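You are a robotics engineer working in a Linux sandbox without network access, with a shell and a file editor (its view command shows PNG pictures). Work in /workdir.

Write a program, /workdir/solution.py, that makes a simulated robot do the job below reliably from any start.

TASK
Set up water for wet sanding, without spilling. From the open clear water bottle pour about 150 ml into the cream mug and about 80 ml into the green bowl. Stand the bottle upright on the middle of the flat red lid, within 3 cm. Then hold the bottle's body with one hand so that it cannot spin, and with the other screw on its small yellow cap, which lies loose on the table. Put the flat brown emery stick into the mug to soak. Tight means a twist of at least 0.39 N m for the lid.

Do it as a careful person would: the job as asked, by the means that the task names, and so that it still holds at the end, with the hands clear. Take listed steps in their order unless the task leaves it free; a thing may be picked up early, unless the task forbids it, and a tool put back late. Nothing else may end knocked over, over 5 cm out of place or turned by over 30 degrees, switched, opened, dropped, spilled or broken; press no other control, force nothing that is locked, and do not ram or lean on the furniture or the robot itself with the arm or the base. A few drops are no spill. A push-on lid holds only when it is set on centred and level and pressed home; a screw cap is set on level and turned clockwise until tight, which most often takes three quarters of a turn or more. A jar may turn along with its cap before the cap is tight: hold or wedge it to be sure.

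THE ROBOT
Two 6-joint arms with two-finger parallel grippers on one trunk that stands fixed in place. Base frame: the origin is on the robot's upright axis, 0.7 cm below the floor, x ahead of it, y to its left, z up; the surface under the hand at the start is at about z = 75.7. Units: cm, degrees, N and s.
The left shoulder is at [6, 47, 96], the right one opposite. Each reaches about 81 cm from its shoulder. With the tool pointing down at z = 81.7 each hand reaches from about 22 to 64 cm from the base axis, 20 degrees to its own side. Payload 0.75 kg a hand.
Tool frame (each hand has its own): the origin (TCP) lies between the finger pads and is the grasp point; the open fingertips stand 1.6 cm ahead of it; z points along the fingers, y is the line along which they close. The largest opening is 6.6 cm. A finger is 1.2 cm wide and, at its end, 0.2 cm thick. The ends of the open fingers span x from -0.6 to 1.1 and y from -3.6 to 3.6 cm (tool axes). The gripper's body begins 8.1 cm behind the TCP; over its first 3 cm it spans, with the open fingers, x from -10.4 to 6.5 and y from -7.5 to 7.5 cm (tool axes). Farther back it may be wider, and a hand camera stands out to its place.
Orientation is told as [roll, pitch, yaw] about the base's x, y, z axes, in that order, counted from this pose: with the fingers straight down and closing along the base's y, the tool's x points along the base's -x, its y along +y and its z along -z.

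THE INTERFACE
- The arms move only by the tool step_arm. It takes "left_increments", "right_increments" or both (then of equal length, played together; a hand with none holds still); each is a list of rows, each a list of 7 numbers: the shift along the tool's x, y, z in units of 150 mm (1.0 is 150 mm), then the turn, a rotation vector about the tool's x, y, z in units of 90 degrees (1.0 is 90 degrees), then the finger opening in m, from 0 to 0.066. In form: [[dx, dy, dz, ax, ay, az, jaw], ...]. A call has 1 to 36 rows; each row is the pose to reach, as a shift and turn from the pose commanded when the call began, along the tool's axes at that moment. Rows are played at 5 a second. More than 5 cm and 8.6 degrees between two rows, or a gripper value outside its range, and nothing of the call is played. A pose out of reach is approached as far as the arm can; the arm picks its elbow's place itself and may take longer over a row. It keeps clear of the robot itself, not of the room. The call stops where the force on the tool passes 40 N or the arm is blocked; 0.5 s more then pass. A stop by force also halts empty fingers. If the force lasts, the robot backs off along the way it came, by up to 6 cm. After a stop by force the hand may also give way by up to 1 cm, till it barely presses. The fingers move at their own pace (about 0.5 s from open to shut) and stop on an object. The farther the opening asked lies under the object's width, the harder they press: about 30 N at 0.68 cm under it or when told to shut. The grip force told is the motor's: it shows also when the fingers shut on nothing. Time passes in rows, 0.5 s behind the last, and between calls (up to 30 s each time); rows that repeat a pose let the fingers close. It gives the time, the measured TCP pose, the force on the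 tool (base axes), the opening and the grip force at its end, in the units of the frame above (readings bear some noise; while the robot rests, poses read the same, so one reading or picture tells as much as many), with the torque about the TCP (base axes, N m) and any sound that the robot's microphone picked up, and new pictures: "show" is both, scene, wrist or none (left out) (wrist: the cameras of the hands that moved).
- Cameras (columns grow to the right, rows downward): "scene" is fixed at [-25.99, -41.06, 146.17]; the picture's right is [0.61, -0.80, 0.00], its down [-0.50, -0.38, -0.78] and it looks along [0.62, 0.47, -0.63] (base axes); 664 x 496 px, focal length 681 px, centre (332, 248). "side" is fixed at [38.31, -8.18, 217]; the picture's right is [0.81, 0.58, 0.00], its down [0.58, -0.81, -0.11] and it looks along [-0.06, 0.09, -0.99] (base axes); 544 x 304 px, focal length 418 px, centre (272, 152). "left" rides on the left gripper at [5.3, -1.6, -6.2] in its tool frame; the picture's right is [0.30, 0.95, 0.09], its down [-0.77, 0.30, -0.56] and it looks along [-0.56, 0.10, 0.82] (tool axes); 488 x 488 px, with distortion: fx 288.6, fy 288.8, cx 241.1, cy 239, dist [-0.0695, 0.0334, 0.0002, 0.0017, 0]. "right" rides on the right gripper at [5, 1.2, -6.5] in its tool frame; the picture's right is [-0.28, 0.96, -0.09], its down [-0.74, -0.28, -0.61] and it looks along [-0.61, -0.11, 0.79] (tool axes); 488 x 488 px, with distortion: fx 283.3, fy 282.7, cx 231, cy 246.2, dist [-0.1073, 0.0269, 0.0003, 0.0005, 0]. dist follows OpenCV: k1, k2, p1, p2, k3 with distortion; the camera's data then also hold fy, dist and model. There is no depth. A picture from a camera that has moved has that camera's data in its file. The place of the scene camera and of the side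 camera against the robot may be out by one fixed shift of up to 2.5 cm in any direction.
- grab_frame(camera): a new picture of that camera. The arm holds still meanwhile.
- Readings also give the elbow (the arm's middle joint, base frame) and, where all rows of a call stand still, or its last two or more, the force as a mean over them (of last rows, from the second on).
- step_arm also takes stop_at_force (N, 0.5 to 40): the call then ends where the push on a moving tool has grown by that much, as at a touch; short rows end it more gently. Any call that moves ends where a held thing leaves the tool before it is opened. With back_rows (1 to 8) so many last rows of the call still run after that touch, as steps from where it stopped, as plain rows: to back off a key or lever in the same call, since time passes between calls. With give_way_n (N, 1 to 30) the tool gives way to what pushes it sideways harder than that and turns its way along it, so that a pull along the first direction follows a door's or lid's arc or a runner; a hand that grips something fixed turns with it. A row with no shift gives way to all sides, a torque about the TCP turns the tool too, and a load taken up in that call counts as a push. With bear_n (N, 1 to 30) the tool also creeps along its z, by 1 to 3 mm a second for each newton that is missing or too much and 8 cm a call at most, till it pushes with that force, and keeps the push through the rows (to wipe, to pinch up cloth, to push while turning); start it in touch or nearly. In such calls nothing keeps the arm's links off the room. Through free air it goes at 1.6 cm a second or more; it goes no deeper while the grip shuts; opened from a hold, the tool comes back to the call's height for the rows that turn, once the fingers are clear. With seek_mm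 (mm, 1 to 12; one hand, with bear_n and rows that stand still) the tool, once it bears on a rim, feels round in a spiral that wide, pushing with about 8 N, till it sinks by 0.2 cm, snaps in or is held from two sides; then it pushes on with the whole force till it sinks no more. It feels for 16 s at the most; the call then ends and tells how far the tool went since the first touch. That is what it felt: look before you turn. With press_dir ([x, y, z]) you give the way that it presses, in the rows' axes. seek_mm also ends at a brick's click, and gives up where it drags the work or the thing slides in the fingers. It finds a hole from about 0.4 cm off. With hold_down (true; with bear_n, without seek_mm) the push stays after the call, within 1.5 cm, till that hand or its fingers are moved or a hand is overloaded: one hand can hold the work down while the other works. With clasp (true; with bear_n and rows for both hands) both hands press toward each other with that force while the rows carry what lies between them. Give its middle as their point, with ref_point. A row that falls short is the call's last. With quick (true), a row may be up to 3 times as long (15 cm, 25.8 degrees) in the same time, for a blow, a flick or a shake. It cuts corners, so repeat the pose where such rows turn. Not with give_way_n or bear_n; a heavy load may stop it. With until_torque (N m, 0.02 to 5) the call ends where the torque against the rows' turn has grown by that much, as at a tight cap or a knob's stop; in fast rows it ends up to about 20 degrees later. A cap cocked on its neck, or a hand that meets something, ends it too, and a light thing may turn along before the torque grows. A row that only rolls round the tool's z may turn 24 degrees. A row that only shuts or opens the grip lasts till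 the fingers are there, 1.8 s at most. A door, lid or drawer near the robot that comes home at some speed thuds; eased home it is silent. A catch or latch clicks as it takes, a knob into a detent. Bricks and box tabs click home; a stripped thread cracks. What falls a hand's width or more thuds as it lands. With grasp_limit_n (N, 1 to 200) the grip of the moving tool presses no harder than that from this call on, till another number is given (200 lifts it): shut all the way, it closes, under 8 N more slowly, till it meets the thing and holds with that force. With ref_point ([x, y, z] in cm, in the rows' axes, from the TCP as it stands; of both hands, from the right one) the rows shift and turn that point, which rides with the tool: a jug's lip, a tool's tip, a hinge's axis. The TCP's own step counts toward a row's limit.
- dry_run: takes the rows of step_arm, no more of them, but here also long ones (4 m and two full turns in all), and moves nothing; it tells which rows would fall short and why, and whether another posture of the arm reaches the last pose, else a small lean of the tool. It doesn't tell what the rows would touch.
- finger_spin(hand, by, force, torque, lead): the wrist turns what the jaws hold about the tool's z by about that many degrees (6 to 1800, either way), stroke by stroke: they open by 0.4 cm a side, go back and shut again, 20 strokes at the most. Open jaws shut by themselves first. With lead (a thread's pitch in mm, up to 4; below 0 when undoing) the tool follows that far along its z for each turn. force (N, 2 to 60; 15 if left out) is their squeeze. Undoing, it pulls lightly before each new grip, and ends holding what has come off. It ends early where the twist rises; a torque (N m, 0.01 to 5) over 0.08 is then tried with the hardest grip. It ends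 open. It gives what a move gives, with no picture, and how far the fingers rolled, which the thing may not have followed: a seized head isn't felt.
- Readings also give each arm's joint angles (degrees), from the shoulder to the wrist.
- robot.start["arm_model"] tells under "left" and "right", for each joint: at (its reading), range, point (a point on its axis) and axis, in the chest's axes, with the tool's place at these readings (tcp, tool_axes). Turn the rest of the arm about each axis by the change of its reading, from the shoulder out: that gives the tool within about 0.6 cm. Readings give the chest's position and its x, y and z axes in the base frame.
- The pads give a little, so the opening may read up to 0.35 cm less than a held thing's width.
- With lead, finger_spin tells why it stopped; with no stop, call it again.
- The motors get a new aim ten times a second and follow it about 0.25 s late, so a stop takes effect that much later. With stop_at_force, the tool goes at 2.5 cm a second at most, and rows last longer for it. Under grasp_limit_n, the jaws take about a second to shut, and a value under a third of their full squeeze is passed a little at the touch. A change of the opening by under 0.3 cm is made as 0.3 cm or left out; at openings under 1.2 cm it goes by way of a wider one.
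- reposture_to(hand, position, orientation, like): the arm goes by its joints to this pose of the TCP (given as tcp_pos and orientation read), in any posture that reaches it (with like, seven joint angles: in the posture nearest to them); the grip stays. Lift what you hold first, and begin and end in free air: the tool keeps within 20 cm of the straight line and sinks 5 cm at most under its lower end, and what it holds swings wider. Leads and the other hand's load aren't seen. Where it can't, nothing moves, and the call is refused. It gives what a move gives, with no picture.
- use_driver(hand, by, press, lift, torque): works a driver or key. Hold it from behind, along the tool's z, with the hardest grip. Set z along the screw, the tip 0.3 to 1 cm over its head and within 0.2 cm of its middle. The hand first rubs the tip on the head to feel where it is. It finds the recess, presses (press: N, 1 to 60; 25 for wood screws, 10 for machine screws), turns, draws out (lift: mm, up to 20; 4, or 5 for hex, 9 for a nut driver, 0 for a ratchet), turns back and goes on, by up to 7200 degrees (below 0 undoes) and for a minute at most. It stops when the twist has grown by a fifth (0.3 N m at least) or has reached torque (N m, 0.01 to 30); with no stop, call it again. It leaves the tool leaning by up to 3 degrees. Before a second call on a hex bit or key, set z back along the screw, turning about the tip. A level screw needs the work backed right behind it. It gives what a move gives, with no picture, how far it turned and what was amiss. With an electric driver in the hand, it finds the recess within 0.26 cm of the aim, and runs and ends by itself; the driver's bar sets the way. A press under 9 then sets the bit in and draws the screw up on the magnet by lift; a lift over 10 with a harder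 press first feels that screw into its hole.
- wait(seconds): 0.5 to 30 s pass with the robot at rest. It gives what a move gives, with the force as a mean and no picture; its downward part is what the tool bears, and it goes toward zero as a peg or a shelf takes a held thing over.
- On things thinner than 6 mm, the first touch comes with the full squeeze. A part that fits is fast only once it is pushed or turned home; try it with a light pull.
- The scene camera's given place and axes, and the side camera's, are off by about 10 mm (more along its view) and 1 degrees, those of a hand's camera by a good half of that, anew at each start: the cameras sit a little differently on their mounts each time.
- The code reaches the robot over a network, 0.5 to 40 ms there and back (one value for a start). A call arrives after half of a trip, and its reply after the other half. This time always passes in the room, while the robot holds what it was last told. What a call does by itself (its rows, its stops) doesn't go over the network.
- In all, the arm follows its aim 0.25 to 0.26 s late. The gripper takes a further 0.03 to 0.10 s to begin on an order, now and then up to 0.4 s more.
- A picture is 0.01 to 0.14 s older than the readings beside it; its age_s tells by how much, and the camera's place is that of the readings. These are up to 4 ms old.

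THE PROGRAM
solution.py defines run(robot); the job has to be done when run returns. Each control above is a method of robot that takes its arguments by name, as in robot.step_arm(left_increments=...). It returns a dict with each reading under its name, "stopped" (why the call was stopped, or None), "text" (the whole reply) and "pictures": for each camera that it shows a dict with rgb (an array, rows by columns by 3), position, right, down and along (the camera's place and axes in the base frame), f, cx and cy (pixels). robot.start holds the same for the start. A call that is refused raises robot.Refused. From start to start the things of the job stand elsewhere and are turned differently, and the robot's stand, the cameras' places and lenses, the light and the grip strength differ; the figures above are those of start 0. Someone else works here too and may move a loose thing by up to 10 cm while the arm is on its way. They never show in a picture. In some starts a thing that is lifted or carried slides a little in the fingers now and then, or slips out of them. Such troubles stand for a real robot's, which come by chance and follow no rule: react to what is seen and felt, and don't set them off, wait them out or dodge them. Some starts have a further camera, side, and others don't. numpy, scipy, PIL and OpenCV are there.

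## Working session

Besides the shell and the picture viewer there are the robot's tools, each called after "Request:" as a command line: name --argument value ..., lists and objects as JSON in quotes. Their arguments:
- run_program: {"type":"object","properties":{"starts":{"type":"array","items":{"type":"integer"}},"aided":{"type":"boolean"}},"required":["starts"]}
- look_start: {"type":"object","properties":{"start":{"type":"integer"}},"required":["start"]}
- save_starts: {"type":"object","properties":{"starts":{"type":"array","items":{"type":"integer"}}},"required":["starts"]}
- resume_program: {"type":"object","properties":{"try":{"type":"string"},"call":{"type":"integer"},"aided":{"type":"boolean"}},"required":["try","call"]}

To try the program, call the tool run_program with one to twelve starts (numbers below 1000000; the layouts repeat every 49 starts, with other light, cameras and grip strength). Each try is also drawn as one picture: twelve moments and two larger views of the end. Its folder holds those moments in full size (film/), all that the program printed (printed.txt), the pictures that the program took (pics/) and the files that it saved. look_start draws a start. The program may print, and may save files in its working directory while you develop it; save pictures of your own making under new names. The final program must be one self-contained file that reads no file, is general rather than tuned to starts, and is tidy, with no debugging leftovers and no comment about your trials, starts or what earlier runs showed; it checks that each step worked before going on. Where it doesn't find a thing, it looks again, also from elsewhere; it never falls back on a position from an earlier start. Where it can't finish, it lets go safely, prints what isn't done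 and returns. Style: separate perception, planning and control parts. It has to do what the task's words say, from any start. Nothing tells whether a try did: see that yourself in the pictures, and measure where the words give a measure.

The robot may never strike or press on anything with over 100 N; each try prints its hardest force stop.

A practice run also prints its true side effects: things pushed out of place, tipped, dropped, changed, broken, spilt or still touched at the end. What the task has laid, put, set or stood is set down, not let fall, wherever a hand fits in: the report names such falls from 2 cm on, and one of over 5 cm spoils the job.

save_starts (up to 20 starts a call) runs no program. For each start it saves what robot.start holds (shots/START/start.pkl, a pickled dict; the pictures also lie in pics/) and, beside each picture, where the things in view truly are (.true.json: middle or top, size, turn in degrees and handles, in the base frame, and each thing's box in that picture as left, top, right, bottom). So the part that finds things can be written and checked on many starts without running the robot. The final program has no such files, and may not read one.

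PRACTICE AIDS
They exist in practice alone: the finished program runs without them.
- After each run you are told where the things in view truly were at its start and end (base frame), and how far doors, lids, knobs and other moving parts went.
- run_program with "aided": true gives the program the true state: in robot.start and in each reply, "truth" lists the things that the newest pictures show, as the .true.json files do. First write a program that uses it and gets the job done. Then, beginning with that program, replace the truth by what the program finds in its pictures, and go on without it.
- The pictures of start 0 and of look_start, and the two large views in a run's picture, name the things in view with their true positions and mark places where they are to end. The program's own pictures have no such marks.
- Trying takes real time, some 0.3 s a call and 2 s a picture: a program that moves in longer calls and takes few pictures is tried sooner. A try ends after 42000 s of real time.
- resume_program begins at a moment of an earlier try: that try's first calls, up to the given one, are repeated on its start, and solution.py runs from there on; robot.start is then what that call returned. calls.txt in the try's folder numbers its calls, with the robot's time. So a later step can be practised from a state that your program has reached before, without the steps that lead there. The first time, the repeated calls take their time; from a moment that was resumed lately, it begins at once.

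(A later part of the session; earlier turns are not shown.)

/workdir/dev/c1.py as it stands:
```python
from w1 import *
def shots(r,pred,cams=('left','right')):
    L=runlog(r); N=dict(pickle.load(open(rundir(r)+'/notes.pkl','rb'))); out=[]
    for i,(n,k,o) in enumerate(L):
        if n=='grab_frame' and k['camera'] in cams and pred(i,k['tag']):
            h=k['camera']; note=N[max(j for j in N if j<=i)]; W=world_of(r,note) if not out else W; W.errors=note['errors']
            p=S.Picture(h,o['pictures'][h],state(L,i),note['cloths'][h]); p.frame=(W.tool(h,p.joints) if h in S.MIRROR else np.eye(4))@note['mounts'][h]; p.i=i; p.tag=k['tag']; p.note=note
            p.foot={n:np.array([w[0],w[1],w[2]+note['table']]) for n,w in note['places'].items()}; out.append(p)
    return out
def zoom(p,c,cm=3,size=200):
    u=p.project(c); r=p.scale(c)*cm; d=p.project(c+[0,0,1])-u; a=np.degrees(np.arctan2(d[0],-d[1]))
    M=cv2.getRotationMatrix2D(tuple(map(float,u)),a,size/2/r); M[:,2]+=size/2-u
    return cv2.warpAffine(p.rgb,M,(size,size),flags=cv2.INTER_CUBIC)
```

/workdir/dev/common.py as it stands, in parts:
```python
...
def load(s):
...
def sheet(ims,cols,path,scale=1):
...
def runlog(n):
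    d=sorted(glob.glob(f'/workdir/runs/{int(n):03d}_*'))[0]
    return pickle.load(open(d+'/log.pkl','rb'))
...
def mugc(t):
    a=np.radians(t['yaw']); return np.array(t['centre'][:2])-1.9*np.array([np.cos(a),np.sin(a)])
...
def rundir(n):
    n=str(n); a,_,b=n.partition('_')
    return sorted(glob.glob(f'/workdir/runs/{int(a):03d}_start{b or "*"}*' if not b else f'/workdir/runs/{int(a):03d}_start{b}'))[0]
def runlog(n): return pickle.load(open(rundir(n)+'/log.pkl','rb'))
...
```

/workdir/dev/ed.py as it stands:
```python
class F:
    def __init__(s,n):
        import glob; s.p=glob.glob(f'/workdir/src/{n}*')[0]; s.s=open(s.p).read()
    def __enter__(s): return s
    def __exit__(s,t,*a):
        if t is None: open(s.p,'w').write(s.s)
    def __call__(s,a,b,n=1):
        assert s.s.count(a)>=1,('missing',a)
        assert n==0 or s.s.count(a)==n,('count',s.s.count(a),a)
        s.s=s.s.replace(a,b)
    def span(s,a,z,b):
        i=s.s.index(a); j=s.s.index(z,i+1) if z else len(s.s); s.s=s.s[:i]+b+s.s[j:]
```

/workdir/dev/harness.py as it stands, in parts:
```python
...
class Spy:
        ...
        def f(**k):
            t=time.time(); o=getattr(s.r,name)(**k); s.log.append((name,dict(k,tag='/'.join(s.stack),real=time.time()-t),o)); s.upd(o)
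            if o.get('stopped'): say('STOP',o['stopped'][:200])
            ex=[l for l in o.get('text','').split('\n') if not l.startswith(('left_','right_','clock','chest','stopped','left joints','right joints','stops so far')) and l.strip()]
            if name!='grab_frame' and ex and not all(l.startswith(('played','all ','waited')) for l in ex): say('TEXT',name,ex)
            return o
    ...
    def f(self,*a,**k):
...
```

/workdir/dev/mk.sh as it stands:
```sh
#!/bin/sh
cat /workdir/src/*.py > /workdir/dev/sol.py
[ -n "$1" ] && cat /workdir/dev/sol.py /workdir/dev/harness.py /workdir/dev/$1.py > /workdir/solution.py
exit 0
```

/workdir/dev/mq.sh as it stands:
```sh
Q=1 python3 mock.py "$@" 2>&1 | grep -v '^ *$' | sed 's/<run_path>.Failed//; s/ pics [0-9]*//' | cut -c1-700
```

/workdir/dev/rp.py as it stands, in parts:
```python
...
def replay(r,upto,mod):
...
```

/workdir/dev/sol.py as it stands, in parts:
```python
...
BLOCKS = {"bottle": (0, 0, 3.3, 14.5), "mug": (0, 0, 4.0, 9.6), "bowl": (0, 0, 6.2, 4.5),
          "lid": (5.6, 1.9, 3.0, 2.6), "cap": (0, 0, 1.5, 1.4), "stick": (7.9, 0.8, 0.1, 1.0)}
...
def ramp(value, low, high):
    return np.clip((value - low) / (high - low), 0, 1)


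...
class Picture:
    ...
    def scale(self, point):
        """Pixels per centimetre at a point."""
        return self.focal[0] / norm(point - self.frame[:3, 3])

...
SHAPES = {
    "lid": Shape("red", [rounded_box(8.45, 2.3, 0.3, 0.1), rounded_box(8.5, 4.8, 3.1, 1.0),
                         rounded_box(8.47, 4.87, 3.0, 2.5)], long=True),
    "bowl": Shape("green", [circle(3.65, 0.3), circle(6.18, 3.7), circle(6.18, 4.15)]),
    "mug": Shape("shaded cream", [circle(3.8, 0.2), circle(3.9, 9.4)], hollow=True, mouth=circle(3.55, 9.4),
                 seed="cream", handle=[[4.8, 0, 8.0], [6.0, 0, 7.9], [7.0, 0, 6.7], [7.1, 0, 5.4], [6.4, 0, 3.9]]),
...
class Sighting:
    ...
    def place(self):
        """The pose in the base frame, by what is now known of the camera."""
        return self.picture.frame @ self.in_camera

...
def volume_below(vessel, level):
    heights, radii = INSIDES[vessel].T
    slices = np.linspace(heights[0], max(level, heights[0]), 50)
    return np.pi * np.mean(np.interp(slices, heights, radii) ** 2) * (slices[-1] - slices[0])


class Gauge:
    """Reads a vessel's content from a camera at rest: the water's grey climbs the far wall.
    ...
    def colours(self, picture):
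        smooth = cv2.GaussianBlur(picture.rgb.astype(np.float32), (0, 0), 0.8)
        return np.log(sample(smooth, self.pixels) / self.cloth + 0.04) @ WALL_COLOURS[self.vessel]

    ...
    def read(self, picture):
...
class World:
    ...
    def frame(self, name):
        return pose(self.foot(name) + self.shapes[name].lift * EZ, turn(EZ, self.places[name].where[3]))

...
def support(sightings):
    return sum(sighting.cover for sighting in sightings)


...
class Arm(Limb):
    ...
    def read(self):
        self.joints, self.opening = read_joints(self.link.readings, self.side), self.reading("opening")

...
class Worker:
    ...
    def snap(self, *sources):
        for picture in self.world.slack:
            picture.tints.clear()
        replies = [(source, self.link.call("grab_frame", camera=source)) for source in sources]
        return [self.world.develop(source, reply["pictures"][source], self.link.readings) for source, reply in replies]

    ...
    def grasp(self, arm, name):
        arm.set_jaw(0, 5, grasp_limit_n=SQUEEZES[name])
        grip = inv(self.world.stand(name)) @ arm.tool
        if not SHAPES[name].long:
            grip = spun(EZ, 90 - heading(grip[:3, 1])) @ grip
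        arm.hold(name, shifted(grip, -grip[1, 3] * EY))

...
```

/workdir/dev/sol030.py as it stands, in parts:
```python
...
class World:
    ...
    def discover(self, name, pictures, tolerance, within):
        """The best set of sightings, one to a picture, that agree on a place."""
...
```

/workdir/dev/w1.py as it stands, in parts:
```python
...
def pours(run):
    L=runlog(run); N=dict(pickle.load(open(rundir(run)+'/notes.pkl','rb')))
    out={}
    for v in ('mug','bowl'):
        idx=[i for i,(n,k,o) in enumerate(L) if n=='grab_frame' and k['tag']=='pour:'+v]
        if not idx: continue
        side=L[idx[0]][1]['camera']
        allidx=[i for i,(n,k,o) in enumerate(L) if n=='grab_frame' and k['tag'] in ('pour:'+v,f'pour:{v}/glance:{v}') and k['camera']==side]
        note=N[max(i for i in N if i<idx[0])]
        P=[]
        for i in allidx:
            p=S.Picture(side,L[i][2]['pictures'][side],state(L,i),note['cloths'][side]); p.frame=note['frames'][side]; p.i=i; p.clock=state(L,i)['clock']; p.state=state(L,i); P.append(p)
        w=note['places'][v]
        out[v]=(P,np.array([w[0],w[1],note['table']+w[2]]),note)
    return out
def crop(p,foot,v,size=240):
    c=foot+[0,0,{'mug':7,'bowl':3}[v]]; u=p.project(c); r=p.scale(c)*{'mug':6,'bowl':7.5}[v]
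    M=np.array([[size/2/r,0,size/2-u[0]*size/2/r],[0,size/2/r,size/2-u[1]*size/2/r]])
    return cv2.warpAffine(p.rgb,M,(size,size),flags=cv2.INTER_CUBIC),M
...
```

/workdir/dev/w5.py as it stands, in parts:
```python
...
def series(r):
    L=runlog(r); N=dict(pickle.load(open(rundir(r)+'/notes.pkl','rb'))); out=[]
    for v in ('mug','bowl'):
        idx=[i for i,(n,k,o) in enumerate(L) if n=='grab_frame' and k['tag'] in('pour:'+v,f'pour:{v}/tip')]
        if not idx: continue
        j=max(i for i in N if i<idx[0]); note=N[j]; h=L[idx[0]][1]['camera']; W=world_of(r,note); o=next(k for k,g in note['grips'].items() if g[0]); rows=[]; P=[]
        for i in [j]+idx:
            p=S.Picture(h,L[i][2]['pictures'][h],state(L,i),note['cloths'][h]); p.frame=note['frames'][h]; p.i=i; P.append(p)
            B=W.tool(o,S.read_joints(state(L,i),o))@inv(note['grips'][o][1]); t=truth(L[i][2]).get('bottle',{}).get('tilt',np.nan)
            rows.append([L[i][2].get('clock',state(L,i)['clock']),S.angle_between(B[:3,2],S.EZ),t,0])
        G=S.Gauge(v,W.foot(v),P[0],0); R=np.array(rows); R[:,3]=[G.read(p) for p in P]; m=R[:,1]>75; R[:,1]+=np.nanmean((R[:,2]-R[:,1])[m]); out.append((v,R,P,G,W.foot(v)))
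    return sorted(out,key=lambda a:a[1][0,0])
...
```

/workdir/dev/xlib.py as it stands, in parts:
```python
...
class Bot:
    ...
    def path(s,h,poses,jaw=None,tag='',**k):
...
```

View /tmp/a.png

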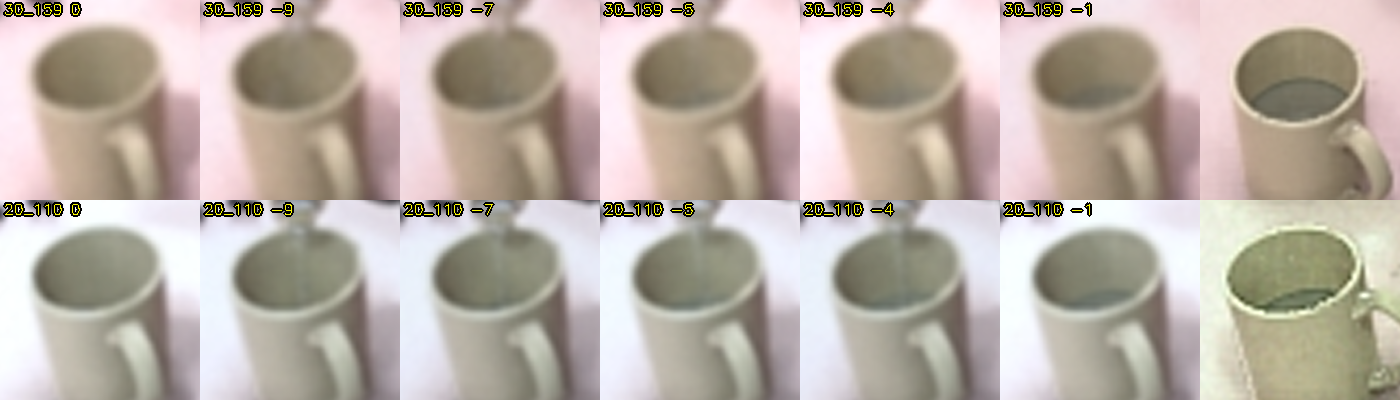

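```bash
cd /workdir/dev; cat > g4.py <<'EOF'
from w1 import *
from c1 import shots
from sol import *
def series(r,v):
    L=runlog(r); h=next(k['camera'] for n,k,o in L if n=='grab_frame' and k['tag']==f'pour:{v}/tip')
    P=shots(r,lambda i,t:t in(f'pour:{v}/glance:{v}',f'pour:{v}/tip',f'pour:{v}'),(h,))
    foot=P[1].foot[v]; N=dict(pickle.load(open(rundir(r)+'/notes.pkl','rb')))
    for p in P: p.frame=N[P[0].i]['frames'][h]
    return P,foot
def edges(g,p):
    blur = 1.5 / np.median(norm(np.diff(g.pixels, axis=0), axis=-1))
    rises = ndimage.gaussian_filter1d(g.colours(p) - g.before, blur, axis=0, order=1) * 3.5 * blur
    return np.ma.median(np.ma.masked_array(rises, ~g.seen), axis=1).filled(0)* ramp(g.seen.sum(axis=1), 6, 14)
EOF
python3 - <<'EOF'
from g4 import *
for r in ('30_159','20_110'):
  for v in ('mug','bowl'):
    P,foot=series(r,v); g=Gauge(v,foot,P[0],0)
    print(r,v,' '.join(f'{edges(g,p).max()*1000:.0f}:{volume_below(v,g.heights[edges(g,p).argmax()]):.0f}' for p in P[1:52]))
EOF
```

```text
30_159 mug 5:255 6:263 4:262 8:265 11:272 10:296 14:295 13:293 11:297 12:259 10:272 6:226 10:224 8:210 7:135 9:245 8:231 10:242 6:242 8:215 4:305 2:244 7:214 3:222 11:249 8:222 5:221 3:268 2:236 8:238 4:217 7:236 6:278 5:230 9:241 9:149 25:156 30:164 45:172 59:179 64:179 61:180 64:180
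30_159 bowl 3:70 4:124 4:117 3:105 3:17 1:117 1:70 -0:101 1:130 1:0 3:110 1:103 0:165 3:132 -0:171 0:1 0:136 0:148 0:132 -0:171 -0:171 1:117 1:117 1:113 0:150 0:126 -0:171 -0:171 0:138 -0:171 -0:171 -0:171 3:121 1:136 0:140 3:121 1:30 33:93 29:55 28:65 43:67 42:67 80:74 108:67 110:77 92:76 119:76 112:79 125:82 124:80 125:85
20_110 mug 5:123 7:123 8:123 9:216 11:240 11:283 15:295 12:293 13:221 12:295 12:292 13:288 14:299 10:231 17:222 13:286 10:282 6:125 10:119 9:123 8:184 1:116 14:123 11:119 14:123 9:123 5:119 8:123 14:123 9:123 8:123 20:130 24:130 37:142 47:149 58:161 53:163 57:163 62:163
20_110 bowl 3:28 3:0 2:0 2:121 2:71 1:134 1:146 2:45 2:76 2:0 3:103 2:3 4:7 2:132 2:0 3:144 2:90 2:9 1:138 2:142 3:136 3:1 3:140 3:138 3:1 2:92 3:4 2:97 1:136 2:128 2:0 1:113 3:0 42:9 42:64 18:73 38:46 51:26 66:43 94:42 92:49 118:53 139:59 142:67 144:74 152:73 153:73 154:74 154:74 158:77 156:73
```

```bash
cd /workdir/dev; python3 - <<'EOF'
from ed import F
with F('25') as f:
    f('''        level = self.heights[edges.argmax()] if edges.max() > 0.055 else 0
''','''        faintest = np.interp(picture.scale(self.frame[:3, 3]), (4, 6.5), (0.022, 0.055))
        level = self.heights[edges.argmax()] if edges.max() > faintest else 0
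''')
EOF
sh mk.sh f0; python3 - <<'EOF'
from g4 import *
ims=[]
for s in (192,193,202,217,201,207,219):
  r=f'30_{s}'
  for v in ('mug','bowl'):
    P,foot=series(r,v); d=P[0].frame[:3,3]-foot-[0,0,BLOCKS[v][3]]; print(r,v,round(norm(d)),round(np.degrees(np.arcsin(d[2]/norm(d)))),end='; ')
    if v=='mug': ims.append(lab(crop(P[-1],foot,v,200)[0],r))
sheet(ims,7,'/tmp/a.png')
EOF
grep -h cap_offset ../runs/030*/printed.txt | sed -E 's/ +/ /g; s/cap_offset\([^)]*\)//' | cut -c1-70
```

```text
30_192 mug 22 56; 30_192 bowl 22 56; 30_193 mug 26 56; 30_193 bowl 22 57; 30_202 mug 22 56; 30_202 bowl 22 56; 30_217 mug 37 50; 30_217 bowl 22 57; 30_201 mug 26 50; 30_201 bowl 31 50; 30_207 mug 22 56; 30_207 bowl 22 56; 30_219 mug 22 56; 30_219 bowl 26 56; [321 t=326]  -> [-0.19 -0.14 1.84] 
[325 t=330]  -> [-0.1 -0.17 0.11] 
[330 t=336]  -> [ 0.01 -0.07 -0.14] 
[282 t=372]  -> [0.04 0.09 1.66] 
[286 t=377]  -> [-0.07 -0.1 0.49] 
[290 t=382]  -> [-0.02 -0. -0.05] 
[295 t=387]  -> [-0.01 -0. -0.21] 
[298 t=410]  -> [0.12 0.04 1.33] 
[302 t=415]  -> [ 0.13 -0.04 0.49] 
[306 t=420]  -> [-0.18 -0.02 0.5 ] 
[310 t=425]  -> [0.08 0.14 0.51] 
[314 t=430]  -> [-0.08 -0.06 0.49] 
[318 t=436]  -> [ 0.05 0.05 -0.1 ] 
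[323 t=440]  -> [ 0.01 0.05 -0.19] 
[256 t=348]  -> [0.03 0.09 1.49] 
[260 t=353]  -> [-0.03 -0. -0.2 ] 
[265 t=358]  -> [-0.04 0. -0.24] 
[309 t=378]  -> [ 0.06 -0.09 1.36] 
[313 t=382]  -> [-0.04 0.06 -0.03] 
[318 t=388]  -> [-0.02 0.05 -0.18] 
[269 t=353]  -> [-0.05 -0.09 1.5 ] 
[273 t=358]  -> [-0.01 -0.03 -0.2 ] 
[278 t=362]  -> [-0.04 0. -0.21] 
[247 t=332]  -> [-0.04 0.19 1.54] 
[251 t=336]  -> [-0.05 -0.07 -0.01] 
[256 t=341]  -> [-0.02 -0.05 -0.12] 
[279 t=339]  -> [-0.04 -0.06 1.42] 
[283 t=343]  -> [ 0.02 0.04 -0.06] 
[288 t=348]  -> [-0. -0.02 -0.2 ] 
```

View /workdir/runs/030_start217/film.png

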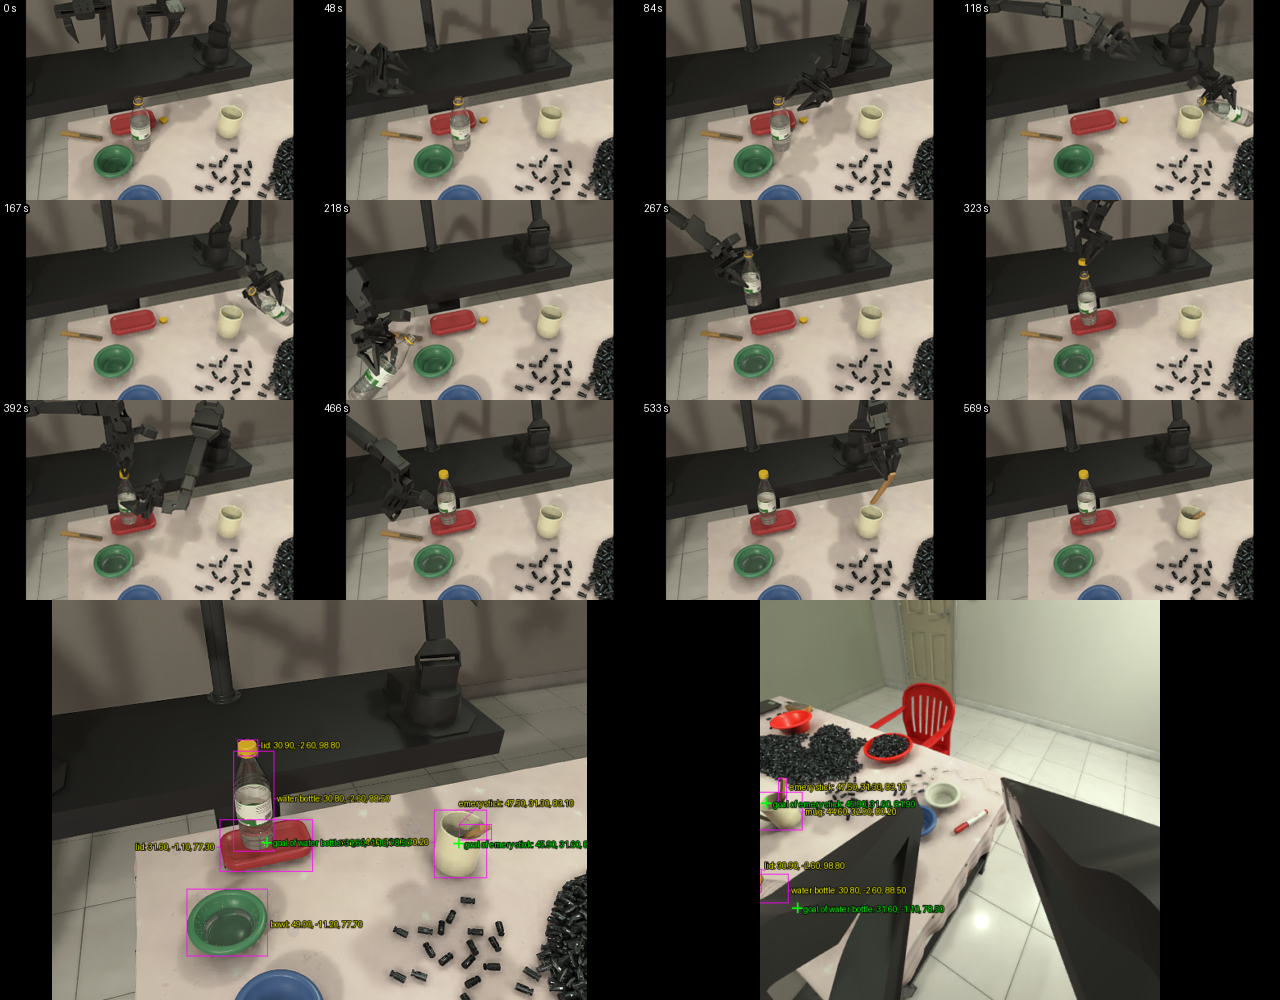

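```bash
cd /workdir/dev; python3 - <<'EOF'
from ed import F
with F('05') as f:
    f('"bowl": 1.2}','"bowl": 0.6}')
EOF
sh mk.sh f0; timeout 575 sh mq.sh 'range(49)' 1
```

```text
(no output)
```

```bash
cd /workdir/dev; pkill -f mock.py; sh mq.sh 'range(49)' 1 > /tmp/mq1.txt 2>&1; cat /tmp/mq1.txt
```

```text
Still running in the background as job /tmp/bash_jobs.1000/b2a9b65c15f4 (pid 11499).
```

```bash
grep -v '^ *$' /tmp/mq1.txt | sed -E 's/ cpu [0-9]+//; s/moved //g; s/@[0-9]+//g' | cut -c1-200
```

```text
0 sim 497 ml 150/80/0 lid 0.3 mug,slip bottle,mug,bowl,tight,soak 
1 sim 560 ml 149/81/0 lid 0.8 slip bottle,bowl,stick,slip cap,fall cap 4,tight,stick,fall stick 14 ['Not done: put the stick into(the stick could not be taken in a way that serves).']
2 sim 552 ml 150/81/0 lid 0.4 mug,stick,slip bottle,tight,slip stick,fall stick 4,soak 
3 sim 513 ml 151/81/0 lid 0.4 stick,slip bottle,stick,tight,mug,slip stick,fall stick 5,soak 
4 sim 529 ml 151/80/0 lid 0.4 mug,tight,stick,soak 
5 sim 514 ml 150/78/0 lid 0.3 bowl,mug,tight,soak 
6 sim 485 ml 151/80/0 lid 0.4 bowl,mug,tight,soak 
 7:428/151/78 
8 sim 523 ml 153/79/0 lid 0.2 bowl,slip bottle,bottle,bowl,slip cap,fall cap 5,bowl,tight,soak 
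9 sim 606 ml 150/80/0 lid 0.4 bottle,bowl,bowl,cap,stick,slip bottle,stick,mug,bowl,bowl,bowl,tight,stick,mug,soak 
10 sim 453 ml 144/81/0 lid 1.8 stick,bowl,tight,slip stick,fall stick 4,soak 
11 sim 487 ml 151/81/0 lid 0.4 slip cap,fall cap 6,lid,slip bottle,mug,stick,tight,soak 
12 sim 505 ml 145/78/0 lid 1.0 bowl,slip bottle,tight,mug,bowl,soak 
13 sim 513 ml 152/79/0 lid 0.3 slip bottle,mug,stick,tight,stick,slip stick,fall stick 3,soak 
14 sim 468 ml 149/78/0 lid 0.4 stick,bowl,tight,mug,slip stick,fall stick 4,soak 
15 sim 544 ml 151/81/0 lid 0.3 slip cap,fall cap 4,lid,stick,slip bottle,reach,bowl,tight,slip stick,fall stick 3,soak 
16 sim 511 ml 152/80/0 lid 1.2 bowl,slip bottle,mug,tight,slip stick,fall stick 3,soak 
17 sim 511 ml 151/82/0 lid 1.6 slip cap,fall cap 5,tight,stick,soak 
18 sim 514 ml 152/81/0 lid 0.4 slip bottle,lid,cap,bowl,tight,soak 
19 sim 462 ml 149/81/0 lid 0.5 slip bottle,bowl,stick,tight,slip stick,fall stick 5,soak 
20 sim 546 ml 152/81/0 lid 0.4 mug,slip bottle,tight,slip stick,fall stick 5,mug,soak 
21 sim 519 ml 152/81/0 lid 1.0 bowl,slip bottle,tight,soak 
22 sim 489 ml 152/81/0 lid 0.5 cap,slip bottle,stick,tight,stick,bowl,soak,bowl 
23 sim 467 ml 150/81/0 lid 0.5 stick,slip cap,fall cap 3,lid,slip bottle,tight,soak 
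24 sim 528 ml 150/81/0 lid 0.6 slip bottle,stick,tight,slip stick,fall stick 3,soak 
25 sim 523 ml 149/81/0 lid 0.7 slip bottle,cap,bowl,mug,tight,slip stick,fall stick 3,soak 
26 sim 528 ml 152/79/0 lid 1.0 stick,bowl,bowl,slip bottle,tight,slip stick,fall stick 5,bowl,soak 
27 sim 419 ml 149/78/0 lid 0.5 slip bottle,lid,mug,mug,tight ['Not done: put the stick into(the stick could not be taken in a way that serves).']
28 sim 524 ml 151/79/0 lid 0.4 mug,slip bottle,stick,bowl,tight,slip stick,fall stick 3,soak 
29 sim 476 ml 152/81/0 lid 0.1 bowl,bowl,slip cap,fall cap 5,stick,tight,soak,bowl 
30 sim 424 ml 153/81/0 lid 0.3 mug,bowl,tight,soak 
31 sim 469 ml 150/79/0 lid 0.2 mug,slip bottle,bowl,tight,soak 
32 sim 486 ml 149/82/0 lid 0.3 slip bottle,slip cap,fall cap 4,tight,slip stick,fall stick 4,soak 
33 sim 523 ml 150/81/0 lid 0.4 mug,mug,bowl,slip bottle,tight,slip stick,fall stick 4,soak 
34 sim 527 ml 149/79/0 lid 0.4 slip bottle,mug,tight,slip stick,fall stick 4,mug,soak 
35 sim 489 ml 152/80/0 lid 0.4 stick,bottle,stick,slip bottle,tight,soak 
36 sim 517 ml 151/79/0 lid 0.2 bowl,slip cap,fall cap 4,tight,slip stick,fall stick 5,soak 
37 sim 543 ml 149/80/0 lid 0.9 slip bottle,reach,mug,tight,slip stick,fall stick 6,soak 
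38 sim 419 ml 142/81/0 lid 0.4 lid,stick,slip bottle,tight,soak 
39 sim 466 ml 151/80/0 lid 0.4 slip bottle,bowl,stick,tight,soak 
40 sim 530 ml 149/81/0 lid 0.5 bottle,mug,slip bottle,slip cap,fall cap 5,tight,soak 
41 sim 452 ml 150/82/0 lid 0.3 cap,bowl,slip bottle,bowl,tight,soak 
42 sim 499 ml 148/82/0 lid 0.3 mug,slip bottle,tight,soak 
43 sim 548 ml 153/78/0 lid 0.4 slip bottle,bowl,reach,stick,bowl,tight,slip stick,fall stick 4,soak 
44 sim 495 ml 150/80/0 lid 0.4 cap,slip bottle,bowl,mug,tight,slip stick,fall stick 4,soak 
45 sim 533 ml 150/82/0 lid 0.5 stick,slip bottle,slip cap,fall cap 3,tight,slip stick,fall stick 4,soak 
46 sim 568 ml 149/79/0 lid 0.6 slip bottle,cap,tight,slip stick,fall stick 4,bowl,soak 
47 sim 482 ml 149/80/0 lid 0.1 slip bottle,lid,mug,tight,mug,bowl,soak 
48 sim 499 ml 151/80/0 lid 0.4 tight,bowl,soak 
```

```bash
for n in 1 27; do awk '/soak_stick\(\)/{s=1} s' /tmp/m/$n/printed.txt | grep -vE "line\(|travel\(|set_jaw" | sed -E 's/ +/ /g; s/slack.*//; s/(lid|bowl|bottle|cap) \[[^]]*\] [a-z0-9]*;? ?//g' | cut -c1-170 | head -32; echo; done
```

```text
[359 t=457] soak_stick()
[359 t=457] bring(stick, ., mug)
[359 t=457] take(stick, .)
[359 t=457] pick_up(stick, Plan(17.1 right #23 [ 32. 31. 122. -170. -65. 8.]))
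[360 t=462] reach(right, stick, Plan(17.1 right #23 [ 32. 31. 122. -170. -65. 8.]), 3.60)
[366 t=472] glance(right, stick) -> True mug [-0.1 -0. 0.4] sc8si7; stick [-4.8 -0.2 0.3] ri4si6; 
[368 t=474] glance(right, stick) -> True mug [-0.1 -0. 0.4] sc8si7; stick [-5.6 -0.4 0.3] ri4; 
[370 t=478] reach(right, stick, Plan(17.1 right #23 [ 32. 31. 122. -170. -65. 8.]), 3.60) -> True 
[371 t=479] grasp(right, stick) -> None grip [2.35 0. 1.8 ] 
[371 t=479] let_go(right)
[374 t=484] find(stick)
[378 t=488] find(stick) -> None mug [-0.1 -0. 0.4] ; stick [-5.6 -0.3 0.3] ri6si6 
[378 t=488] pick_up(stick, Plan(8.7 right #5 [ 29. 26. 121. 9. 50. 16.]))
[378 t=488] reach(right, stick, Plan(8.7 right #5 [ 29. 26. 121. 9. 50. 16.]), 3.60)
[382 t=496] glance(right, stick) -> True mug [-0.1 -0. 0.4] sc8si7; stick [-5.6 -0.3 0.4] ri5si6; 
[384 t=498] glance(right, stick) -> True mug [-0.1 -0.1 0.4] sc8si7; stick [-5.2 -0.3 0.3] ri5; 
[386 t=502] reach(right, stick, Plan(8.7 right #5 [ 29. 26. 121. 9. 50. 16.]), 3.60) -> True 
[387 t=503] grasp(right, stick) -> None grip [5.85 0. 1.84] 
[388 t=506] take(stick, .) -> (right,Plan(3.1 right #38 [ 79. 37. 81. -71. 17. 81.])) cpu 2.7
[393 t=516] glance(right, mug) -> False mug [-0.1 -0.1 0.4] sc8si6; stick [ -2.6 -53. -25.8] ; 
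[393 t=516] find(mug)
[397 t=522] find(mug) -> None mug [-0.1 -0.1 0.3] le8sc8si6; stick [ -2.6 -53. -25.8] 
[397 t=522] bring(stick, ., mug) -> (right,Plan(3.1 right #38 [ 79. 37. 81. -71. 17. 81.])) cpu 3.5
[408 t=549] find(stick)
[412 t=553] find(stick) -> None mug [-0.1 -0.1 0.3] ; stick [-0.1 -0.1 0.4] le10sc10 
[412 t=553] soak_stick() RAISED Failed('the stick does not stand in the mug')
[412 t=553] recover()
[412 t=553] soak_stick()
[412 t=553] bring(stick, ., mug)
[412 t=553] take(stick, .)
[412 t=553] take(stick, .) RAISED Failed('the stick could not be taken in a way that serves')
[412 t=553] bring(stick, ., mug) RAISED Failed('the stick could not be taken in a way that serves')

[341 t=413] soak_stick()
[341 t=413] bring(stick, ., mug)
[341 t=413] take(stick, .)
[341 t=413] take(stick, .) RAISED Failed('the stick could not be taken in a way that serves')
[341 t=413] bring(stick, ., mug) RAISED Failed('the stick could not be taken in a way that serves')
[341 t=413] soak_stick() RAISED Failed('the stick could not be taken in a way that serves')
[341 t=413] recover()
[341 t=413] soak_stick()
[341 t=413] bring(stick, ., mug)
[341 t=413] take(stick, .)
[341 t=413] take(stick, .) RAISED Failed('the stick could not be taken in a way that serves')
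[341 t=413] bring(stick, ., mug) RAISED Failed('the stick could not be taken in a way that serves')
[341 t=413] soak_stick() RAISED Failed('the stick could not be taken in a way that serves')
[341 t=413] recover()
[341 t=413] soak_stick()
[341 t=413] bring(stick, ., mug)
[341 t=413] take(stick, .)
[341 t=413] take(stick, .) RAISED Failed('the stick could not be taken in a way that serves')
[341 t=413] bring(stick, ., mug) RAISED Failed('the stick could not be taken in a way that serves')
[341 t=413] soak_stick() RAISED Failed('the stick could not be taken in a way that serves')
[341 t=413] recover()
[341 t=413] soak_stick()
[341 t=413] bring(stick, ., mug)
[341 t=413] take(stick, .)
[341 t=413] take(stick, .) RAISED Failed('the stick could not be taken in a way that serves')
[341 t=413] bring(stick, ., mug) RAISED Failed('the stick could not be taken in a way that serves')
[341 t=413] soak_stick() RAISED Failed('the stick could not be taken in a way that serves')
[341 t=413] recover()
[341 t=413] soak_stick()
[341 t=413] bring(stick, ., mug)
[341 t=413] take(stick, .)
[341 t=413] take(stick, .) RAISED Failed('the stick could not be taken in a way that serves')
```

```bash
cd /workdir/runs; grep -E "reach\(.*-> False|held thing|left the tool|slipped" 01[7-9]*/printed.txt 020*/printed.txt 02[89]*/printed.txt 030*/printed.txt | sed -E 's/.printed.txt//; s/ +/ /g; s/Plan\([^)]*\)//' | cut -c1-150; ls -d 01[7-9]* 020* 030* | wc -l
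```

```text
017_start62:[198 t=314] reach(left, bottle, , 6.60) -> False 
017_start68:[202 t=307] reach(right, bottle, , 6.60) -> False 
017_start77:[199 t=309] reach(left, bottle, , 6.60) -> False 
018_start51:[388 t=598] reach(right, stick, , 3.60) -> False cpu 1.0
018_start51:[399 t=608] reach(right, stick, , 3.60) -> False 
018_start51:[408 t=614] reach(right, stick, , 3.60) -> False 
018_start58:[391 t=588] reach(right, stick, , 3.60) -> False cpu 1.0
018_start58:[405 t=612] reach(right, stick, , 3.60) -> False cpu 1.1
018_start58:[419 t=637] reach(right, stick, , 3.60) -> False cpu 1.1
018_start58:[433 t=661] reach(right, stick, , 3.60) -> False cpu 1.2
018_start58:[447 t=686] reach(right, stick, , 3.60) -> False cpu 1.2
018_start58:[461 t=710] reach(right, stick, , 3.60) -> False cpu 1.2
018_start58:[475 t=735] reach(right, stick, , 3.60) -> False cpu 1.3
018_start58:[489 t=760] reach(right, stick, , 3.60) -> False cpu 1.3
018_start58:[503 t=784] reach(right, stick, , 3.60) -> False cpu 1.3
018_start58:[517 t=809] reach(right, stick, , 3.60) -> False cpu 1.5
018_start58:[531 t=834] reach(right, stick, , 3.60) -> False cpu 1.5
018_start58:[545 t=859] reach(right, stick, , 3.60) -> False cpu 1.6
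018_start58:[559 t=884] reach(right, stick, , 3.60) -> False cpu 1.7
018_start58:[573 t=909] reach(right, stick, , 3.60) -> False cpu 1.8
018_start58:[587 t=934] reach(right, stick, , 3.60) -> False cpu 1.9
018_start58:[601 t=960] reach(right, stick, , 3.60) -> False cpu 2.0
018_start58:[615 t=985] reach(right, stick, , 3.60) -> False cpu 2.0
018_start58:[629 t=1010] reach(right, stick, , 3.60) -> False cpu 2.2
018_start58:[643 t=1036] reach(right, stick, , 3.60) -> False cpu 2.2
018_start58:[657 t=1062] reach(right, stick, , 3.60) -> False cpu 2.3
018_start58:[671 t=1087] reach(right, stick, , 3.60) -> False cpu 2.4
018_start58:[685 t=1113] reach(right, stick, , 3.60) -> False cpu 2.6
018_start58:[699 t=1139] reach(right, stick, , 3.60) -> False cpu 2.8
018_start58:[713 t=1165] reach(right, stick, , 3.60) -> False cpu 2.9
018_start58:[727 t=1192] reach(right, stick, , 3.60) -> False cpu 3.1
018_start58:[741 t=1218] reach(right, stick, , 3.60) -> False cpu 3.2
018_start58:[755 t=1245] reach(right, stick, , 3.60) -> False cpu 3.2
018_start58:[769 t=1271] reach(right, stick, , 3.60) -> False cpu 3.5
018_start58:[783 t=1298] reach(right, stick, , 3.60) -> False cpu 3.6
018_start58:[797 t=1325] reach(right, stick, , 3.60) -> False cpu 3.8
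018_start58:[811 t=1352] reach(right, stick, , 3.60) -> False cpu 3.9
018_start58:[825 t=1380] reach(right, stick, , 3.60) -> False cpu 4.2
018_start58:[839 t=1407] reach(right, stick, , 3.60) -> False cpu 4.4
018_start58:[853 t=1435] reach(right, stick, , 3.60) -> False cpu 4.4
018_start58:[867 t=1463] reach(right, stick, , 3.60) -> False cpu 4.8
018_start58:[881 t=1491] reach(right, stick, , 3.60) -> False cpu 5.0
018_start58:[895 t=1520] reach(right, stick, , 3.60) -> False cpu 5.2
018_start58:[909 t=1548] reach(right, stick, , 3.60) -> False cpu 5.5
018_start58:[923 t=1577] reach(right, stick, , 3.60) -> False cpu 5.6
018_start58:[937 t=1606] reach(right, stick, , 3.60) -> False cpu 6.0
018_start95:[166 t=253] reach(left, bottle, , 6.60) -> False 
020_start122:[354 t=476] STOP stopped in row 10 (left hand): the held thing left the tool; the commanded pose is now the measured one
020_start122:[354 t=476] l line([45. 6.1 83. ]) RAISED Stopped('stopped in row 10 (left hand): the held thing left the tool; the commanded pose is now
020_start122:[354 t=476] pick_up(stick, ) RAISED Stopped('stopped in row 10 (left hand): the held thing left the tool; the commanded pose is now the m
020_start122:[354 t=476] take(stick, .) RAISED Stopped('stopped in row 10 (left hand): the held thing left the tool; the commanded pose is now the mea
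020_start122:[354 t=476] bring(stick, ., mug) RAISED Stopped('stopped in row 10 (left hand): the held thing left the tool; the commanded pose is now t
020_start122:[354 t=476] soak_stick() RAISED Stopped('stopped in row 10 (left hand): the held thing left the tool; the commanded pose is now the measu
020_start122: ["354 soak_stick()d('stopped in row 10 (left hand): the held thing left "] [149, 85]
020_start144:[347 t=483] STOP stopped in row 9 (right hand): the held thing left the tool; the commanded pose is now the measured one
020_start144:[354 t=495] STOP stopped in row 9 (right hand): the held thing left the tool; the commanded pose is now the measured one
020_start144:[375 t=529] reach(left, bottle, , 6.60) -> False 
020_start144:[384 t=541] reach(left, bottle, , 6.60) -> False 
020_start144:[406 t=570] reach(right, bottle, , 4.60) -> False cpu 1.0
020_start144:[420 t=596] reach(right, bottle, , 6.60) -> False 
020_start153:[258 t=322] reach(right, bottle, , 4.60) -> False 
020_start153:[286 t=363] reach(right, bottle, , 4.60) -> False cpu 1.4
020_start158:[292 t=392] reach(left, bottle, , 6.60) -> False 
020_start168:[252 t=294] reach(left, bottle, , 6.60) -> False cpu 1.4
36
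```

```bash
cd /workdir/dev; python3 - <<'EOF'
from w1 import *
import glob,os
from numpy.linalg import norm
for d in sorted(glob.glob('/workdir/runs/0*')):
    n=d.split('/')[-1]
    if n[:3] not in ('017','018','019','020','028','029') or not os.path.exists(d+'/notes.pkl'): continue
    s=int(n[9:]); N=pickle.load(open(d+'/notes.pkl','rb'))
    if not os.path.exists(f'/workdir/shots/{s}') or not N: continue
    _,tr,_=load(s); out=[]
    for k,t in tr.items():
        c=np.array(mugc(t) if k=='mug' else t['centre'][:2])
        for i,note in (N[0],N[1],N[-1]) if k in('mug','bowl','lid') else (N[0],N[1]):
            if k in note['places'] and norm(note['places'][k][:2]-c)>1.5: out.append((k,i,(note['places'][k][:2]-c).round(1))); break
        if k in('cap','stick'):
            P=[(i,note['places'][k][:2]) for i,note in N if k in note['places']]
            m=next(((i,(p-c).round(1)) for i,p in P if norm(p-c)>1.5),None)
            L=open(d+'/printed.txt').read().split('\n'); g=next((int(l[1:].split()[0]) for l in L if 'grasp(' in l and k in l),9999)
            if m and m[0]<g: out.append((k,*m))
    if out: print(n,out)
EOF
```

```text
020_start152 [('bowl', 534, array([0.7, 3.6]))]
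020_start158 [('stick', 254, array([6.1, 2.6]))]
020_start168 [('cap', 344, array([ 1.5, -0.8]))]
```

```bash
cd /workdir/dev; python3 - <<'EOF'
from ed import F
with F('30') as f:
    f('''        """Add what the pictures show of a thing, which may have been moved, and return those sightings."""
''','''        """Add what the pictures show of a thing, which may have been moved, and return those sightings.

        A long thing that was moved lengthwise still half fits its old place.
        """
''')
    f('''        if support(found) < needed:
''','''        if support(found) < needed or (SHAPES[name].long and all(sighting.fit < 0.75 for sighting in found)):
''')
    f('max(needed, SHAPES[name].proof):','max(needed, SHAPES[name].proof, 1.3 * support(found)):')
EOF
sh mk.sh f0; cat rp.py; sh mq.sh '[1,27]' 1
```

```text
from common import *
import importlib,warnings; warnings.simplefilter('ignore')
class End(BaseException): pass
class Replay:
    class Refused(Exception): pass
    def __init__(s,r,upto): s.L=runlog(r); s.start=s.L[0][2]; s.i=0; s.upto=upto
    def __getattr__(s,name):
        def f(**k):
            s.i+=1
            if s.i>s.upto: raise End
            assert s.L[s.i][0]==name,(s.i,name); return s.L[s.i][2]
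        return f
def replay(r,upto,mod):
    S=importlib.import_module(mod); J=[]; init=S.Job.__init__
    def grab(s,robot): init(s,robot); J.append(s)
    S.Job.__init__=grab
    def guard(g):
        def f(a,*r,**k):
            old={n:getattr(a,n) for n in('command','aim','senses','jaw')}
            try: return g(a,*r,**k)
            except End: vars(a).update(old); raise
        return f
    for n in('play','set_jaw','roll'): setattr(S.Arm,n,guard(getattr(S.Arm,n)))
    try: S.run(Replay(r,upto))
    except End: pass
    S.Job.__init__=init; return J[0]
def port(j):
    "the same state under the present code"
    import sol as S
    W=S.World({h:S.Kinematics(h,j.link.robot.start) for h in S.MIRROR})
    for k in 'mounts cloths errors table handles free_spots clutter'.split(): setattr(W,k,getattr(j.world,k))
    for n,m in j.world.places.items(): W.put(n,*m.where)
    A={h:S.Limb(h,W).supposing(joints=a.joints,opening=a.opening).hold(a.load,a.grip) for h,a in j.arms.items()}
    for h in A: A[h].other=A[S.OTHER[h]]
    return W,A
1 sim 528 cpu 26 ml 149/81/0 lid 0.8 slip bottle,moved bowl@212,moved stick@317,slip cap,fall cap 4,tight,moved stick@439,soak 
27 sim 419 cpu 27 ml 149/78/0 lid 0.5 slip bottle,moved lid@99,moved mug@193,moved mug@291,tight ['Not done: put the stick into(the stick could not be taken in a way that serves).']
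```

```bash
cd /workdir/dev; python3 - <<'EOF'
s=open('sol030.py').read()
s=s.replace('''        if support(found) < needed:
''','''        if support(found) >= needed and (SHAPES[name].long and all(sighting.fit < 0.75 for sighting in found)):
            e=self.discover(name, pictures, tolerance, within); LOG.append((name,round(support(found),2),round(support(e),2),(max(e,key=lambda s:s.cover).place[:2,3]-self.foot(name)[:2]).round(1) if e else None,tolerance))
        if support(found) < needed:
''')+'\nLOG=[]\n'
open('solx.py','w').write(s)
EOF
cat > /tmp/x.py <<'EOF'
import sys; sys.path.insert(0,'/workdir/dev')
from rp import *
import solx
for s in eval(sys.argv[1]):
    solx.LOG.clear(); replay(f'30_{s}',9999,'solx'); print(s,len(solx.LOG),[l for l in solx.LOG if l[2]>=max(.7,1.3*l[1])])
EOF
OPENBLAS_NUM_THREADS=1 python3 /tmp/x.py 192,193,202,217 > /tmp/x1 2>&1 & OPENBLAS_NUM_THREADS=1 python3 /tmp/x.py 159,201,207,219 2>&1 | grep -v Done | sed 's/np.float64//g'; wait; grep -v Done /tmp/x1 | sed 's/np.float64//g'
```

```text
159 6 []
201 7 []
207 1 []
219 2 []
192 3 []
193 2 []
202 3 []
217 3 []
```

```bash
cd /workdir/dev; cat mk.sh; awk 'length>120{print FILENAME": "FNR": "$0}' ../src/*.py; python3 -m pyflakes sol.py 2>&1 | head; python3 - <<'EOF'
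import ast,re,collections
s=open('sol.py').read(); t=ast.parse(s)
names=collections.Counter(re.findall(r'[A-Za-z_]\w*',s))
for n in ast.walk(t):
    if isinstance(n,(ast.FunctionDef,ast.ClassDef)) and names[n.name]<2: print('unused',n.name)
    if isinstance(n,ast.Name) and isinstance(n.ctx,ast.Store) and names[n.id]<2: print('unused',n.id)
    if isinstance(n,ast.Attribute) and isinstance(n.ctx,ast.Store) and names[n.attr]<2: print('unused',n.attr)
    if isinstance(n,ast.FunctionDef):
        used={m.id for m in ast.walk(n) if isinstance(m,ast.Name) and isinstance(m.ctx,ast.Load)}
        for v in {m.id for m in ast.walk(n) if isinstance(m,ast.Name) and isinstance(m.ctx,ast.Store)}|{a.arg for a in n.args.args}:
            if v not in used and v not in('_','self'): print('unused local',n.name,v)
for m in re.finditer(r'(\n*)# -----',s): print(len(m.group(1)),end=' ')
EOF
head -20 sol.py; cat ../src/10*
```

```text
#!/bin/sh
cat /workdir/src/*.py > /workdir/dev/sol.py
[ -n "$1" ] && cat /workdir/dev/sol.py /workdir/dev/harness.py /workdir/dev/$1.py > /workdir/solution.py
exit 0
../src/30_world.py: 232:         self.clutter = [(ndimage.distance_transform_edt(~mask), height) for mask, height in ((small, 1.5), (large, 6.0))]
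../src/60_moves.py: 36:     """How the hand gets to a thing, or away from it, with the best of some stands and grips (costs: stands by grips)."""
../src/80_job.py: 44:                     plan = plan_view(arm, middle + across * EY, (42, 52, 65), (60, 72, 48, 38), arm.other, None, seen_from)
../src/90_steps.py: 74:         return all(norm(offsets[:, :2], axis=1) < [2.7, 1.2]) and all(arm.load != "bottle" for arm in self.arms.values())
python3.13: No module named pyflakes
2 2 3 3 1 3 2 3 3 3 import copy
import itertools
from collections import namedtuple
from contextlib import suppress
from functools import partial

import cv2
import numpy as np
from numpy.linalg import inv, norm
from scipy import ndimage
from scipy.sparse.csgraph import dijkstra
from scipy.spatial.transform import Rotation

# ---------------------------------------------------------------- the job and its things (cm, degrees, ml, N)

PORTIONS = {"mug": 150.0, "bowl": 80.0}
CAP_TORQUE = 0.48

NOMINAL_TABLE = 75.5
BENCH_EDGE, BENCH_TOP = 19.8, 83.6
# ---------------------------------------------------------------- geometry

EX, EY, EZ = np.eye(3)
TOOL_DOWN = np.diag([-1.0, 1.0, -1.0])
MIRROR = {"left": -1, "right": 1}
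OTHER = {"left": "right", "right": "left"}


class Failed(Exception):
    """A step of the job could not be done."""


def unit(v):
    v = np.asarray(v, float)
    return v / np.maximum(norm(v, axis=-1, keepdims=True), 1e-12)


def turn(axis, degrees):
    """Rotation matrices about one axis, for one angle or an array of them."""
    x, y, z = unit(axis)
    k = np.array([[0, -z, y], [z, 0, -x], [-y, x, 0]])
    a = np.radians(degrees)[..., None, None]
    return np.eye(3) + np.sin(a) * k + (1 - np.cos(a)) * (k @ k)


def turn_by(vector):
    return Rotation.from_rotvec(vector, degrees=True).as_matrix()


def turn_of(matrix):
    return Rotation.from_matrix(matrix).as_rotvec(degrees=True)


def angle_between(a, b):
    return np.degrees(np.arctan2(norm(np.cross(a, b)), np.dot(a, b)))


def turn_onto(a, b):
    """The shortest rotation that takes direction a to direction b."""
    return turn(np.cross(a, b), angle_between(a, b))


def heading(v):
    return np.degrees(np.arctan2(v[1], v[0]))


def pose(position=(0, 0, 0), axes=np.eye(3)):
    position, axes = np.asarray(position, float), np.asarray(axes, float)
    out = np.zeros(np.broadcast_shapes(position.shape[:-1], axes.shape[:-2]) + (4, 4))
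    out[..., :3, :3], out[..., :3, 3], out[..., 3, 3] = axes, position, 1
    return out


def small_pose(x):
    """The pose given by a shift and a rotation vector."""
    return pose(x[..., :3], turn_by(x[..., 3:6]))


def small_vector(frame):
    return np.concatenate([frame[..., :3, 3], turn_of(frame[..., :3, :3])], axis=-1)


def shifted(frame, by):
    return pose(frame[..., :3, 3] + by, frame[..., :3, :3])


def carry(frame, points):
    """Points given in a frame (or in each of many), told in the frame's parent."""
    points = np.asarray(points, float)
    if points.ndim == 1:
        return frame[..., :3, :3] @ points + frame[..., :3, 3]
    return points @ np.swapaxes(frame[..., :3, :3], -1, -2) + frame[..., None, :3, 3]


def tool_axes(azimuth, pitch, roll=0.0):
    """Fingers toward an azimuth, pitched down; with no roll the hand camera is underneath."""
    return turn(EZ, azimuth) @ turn(EY, 90.0 + pitch) @ turn(EZ, roll)


def spun(axis, degrees):
    return pose(axes=turn(axis, degrees))


def combinations(*choices):
    """One flat array for each list of choices, which together run through all their combinations."""
    return [grid.ravel() for grid in np.meshgrid(*choices, indexing="ij")]


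def straight(a, b, step=2.0, step_degrees=5.0):
    """Poses on the straight way from a (left out) to b."""
    shift, spin = b[:3, 3] - a[:3, 3], turn_of(b[:3, :3] @ a[:3, :3].T)
    count = int(max(1, np.ceil(norm(shift) / step), np.ceil(norm(spin) / step_degrees)))
    t = np.arange(1, count + 1) / count
    return pose(a[:3, 3] + t[:, None] * shift, turn(spin, t * norm(spin)) @ a[:3, :3])


def through(frames, step=2.0, step_degrees=5.0):
    return np.concatenate([straight(a, b, step, step_degrees) for a, b in zip(frames, frames[1:])])


def circle(radius, height, count=48):
    a = np.linspace(0, 2 * np.pi, count, endpoint=False)
    return np.c_[radius * np.cos(a), radius * np.sin(a), np.full(count, height)]


def rounded_box(half_length, half_width, radius, height):
    ring = circle(radius, height) @ turn(EZ, 1.0)
    return ring + np.sign(ring) * [half_length - radius, half_width - radius, 0]


def footprint_gap(points, stand, half_length, half_width, radius):
    """Level distance from points to a rounded rectangle."""
    over = np.abs((points[..., :2] - stand[:2, 3]) @ stand[:2, :2]) - [half_length, half_width]
    return np.hypot(np.maximum(over[..., 0], 0), np.maximum(over[..., 1], 0)) - radius


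def ramp(value, low, high):
    return np.clip((value - low) / (high - low), 0, 1)


class Kinematics:
    """One arm: waist, shoulder, elbow and a roll-pitch-roll wrist."""

    def __init__(self, side, start):
        model = start["arm_model"][side]
        points = np.array(model["point"])
        self.mirror = MIRROR[side]
        self.shoulder = points[1] + np.round(start["chest position"], 1)
        upper = points[3] - points[1]
        self.upper, self.fore = norm(upper), norm(points[5] - points[3])
        self.hand = norm(model["tcp"] - points[5])
        outward = turn(EZ, self.mirror * model["at"][0]) @ EX
        self.crook = np.degrees(np.arctan2(upper @ outward, upper[2])) - model["at"][1]
        self.low, self.high = np.delete(model["range"], 2, axis=0).T

    def links(self, q):
        """Elbow, wrist and tool pose for joint angles q."""
        q, m = np.moveaxis(np.asarray(q, float), -1, 0), self.mirror
        waist = turn(EZ, m * q[0])
        elbow = self.shoulder + (waist @ turn(EY, q[1] + self.crook))[..., 2] * self.upper
        forearm = waist @ turn(EY, q[1] + q[2])
        wrist = elbow + forearm[..., 2] * self.fore
        axes = forearm @ turn(EZ, m * q[3]) @ turn(EY, q[4]) @ turn(EZ, m * q[5])
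        return elbow, wrist, pose(wrist + axes[..., 2] * self.hand, axes)

    def forward(self, q):
        return self.links(q)[2]

    def inverse(self, tool, bend):
        """Joint angles with the wrist bent to the side `bend` (+1 or -1); NaN where out of reach."""
        axes = tool[..., :3, :3]
        x, y, z = np.moveaxis(tool[..., :3, 3] - axes[..., 2] * self.hand - self.shoulder, -1, 0)
        far = np.sqrt(x * x + y * y + z * z)
        waist, lean = np.degrees(np.arctan2(y, x)), np.degrees(np.arccos(z / far))
        with np.errstate(invalid="ignore"):
            upper = lean - np.degrees(np.arccos((self.upper**2 + far**2 - self.fore**2) / (2 * self.upper * far)))
            fore = lean + np.degrees(np.arccos((self.fore**2 + far**2 - self.upper**2) / (2 * self.fore * far)))
        w = np.swapaxes(turn(EZ, waist) @ turn(EY, fore), -1, -2) @ axes
        first = np.degrees(np.arctan2(bend * w[..., 1, 2], bend * w[..., 0, 2]))
        pitch = bend * np.degrees(np.arccos(np.clip(w[..., 2, 2], -1, 1)))
        last = np.degrees(np.arctan2(bend * w[..., 2, 1], -bend * w[..., 2, 0]))
        m, shoulder = self.mirror, upper - self.crook
        return np.stack([m * waist, shoulder, fore - shoulder, m * first, pitch, m * last], axis=-1)

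    def margin(self, q):
        """Degrees left to the nearest joint limit; very negative where out of reach."""
        return np.nan_to_num(np.minimum(q - self.low, self.high - q), nan=-99.0).min(axis=-1)
```

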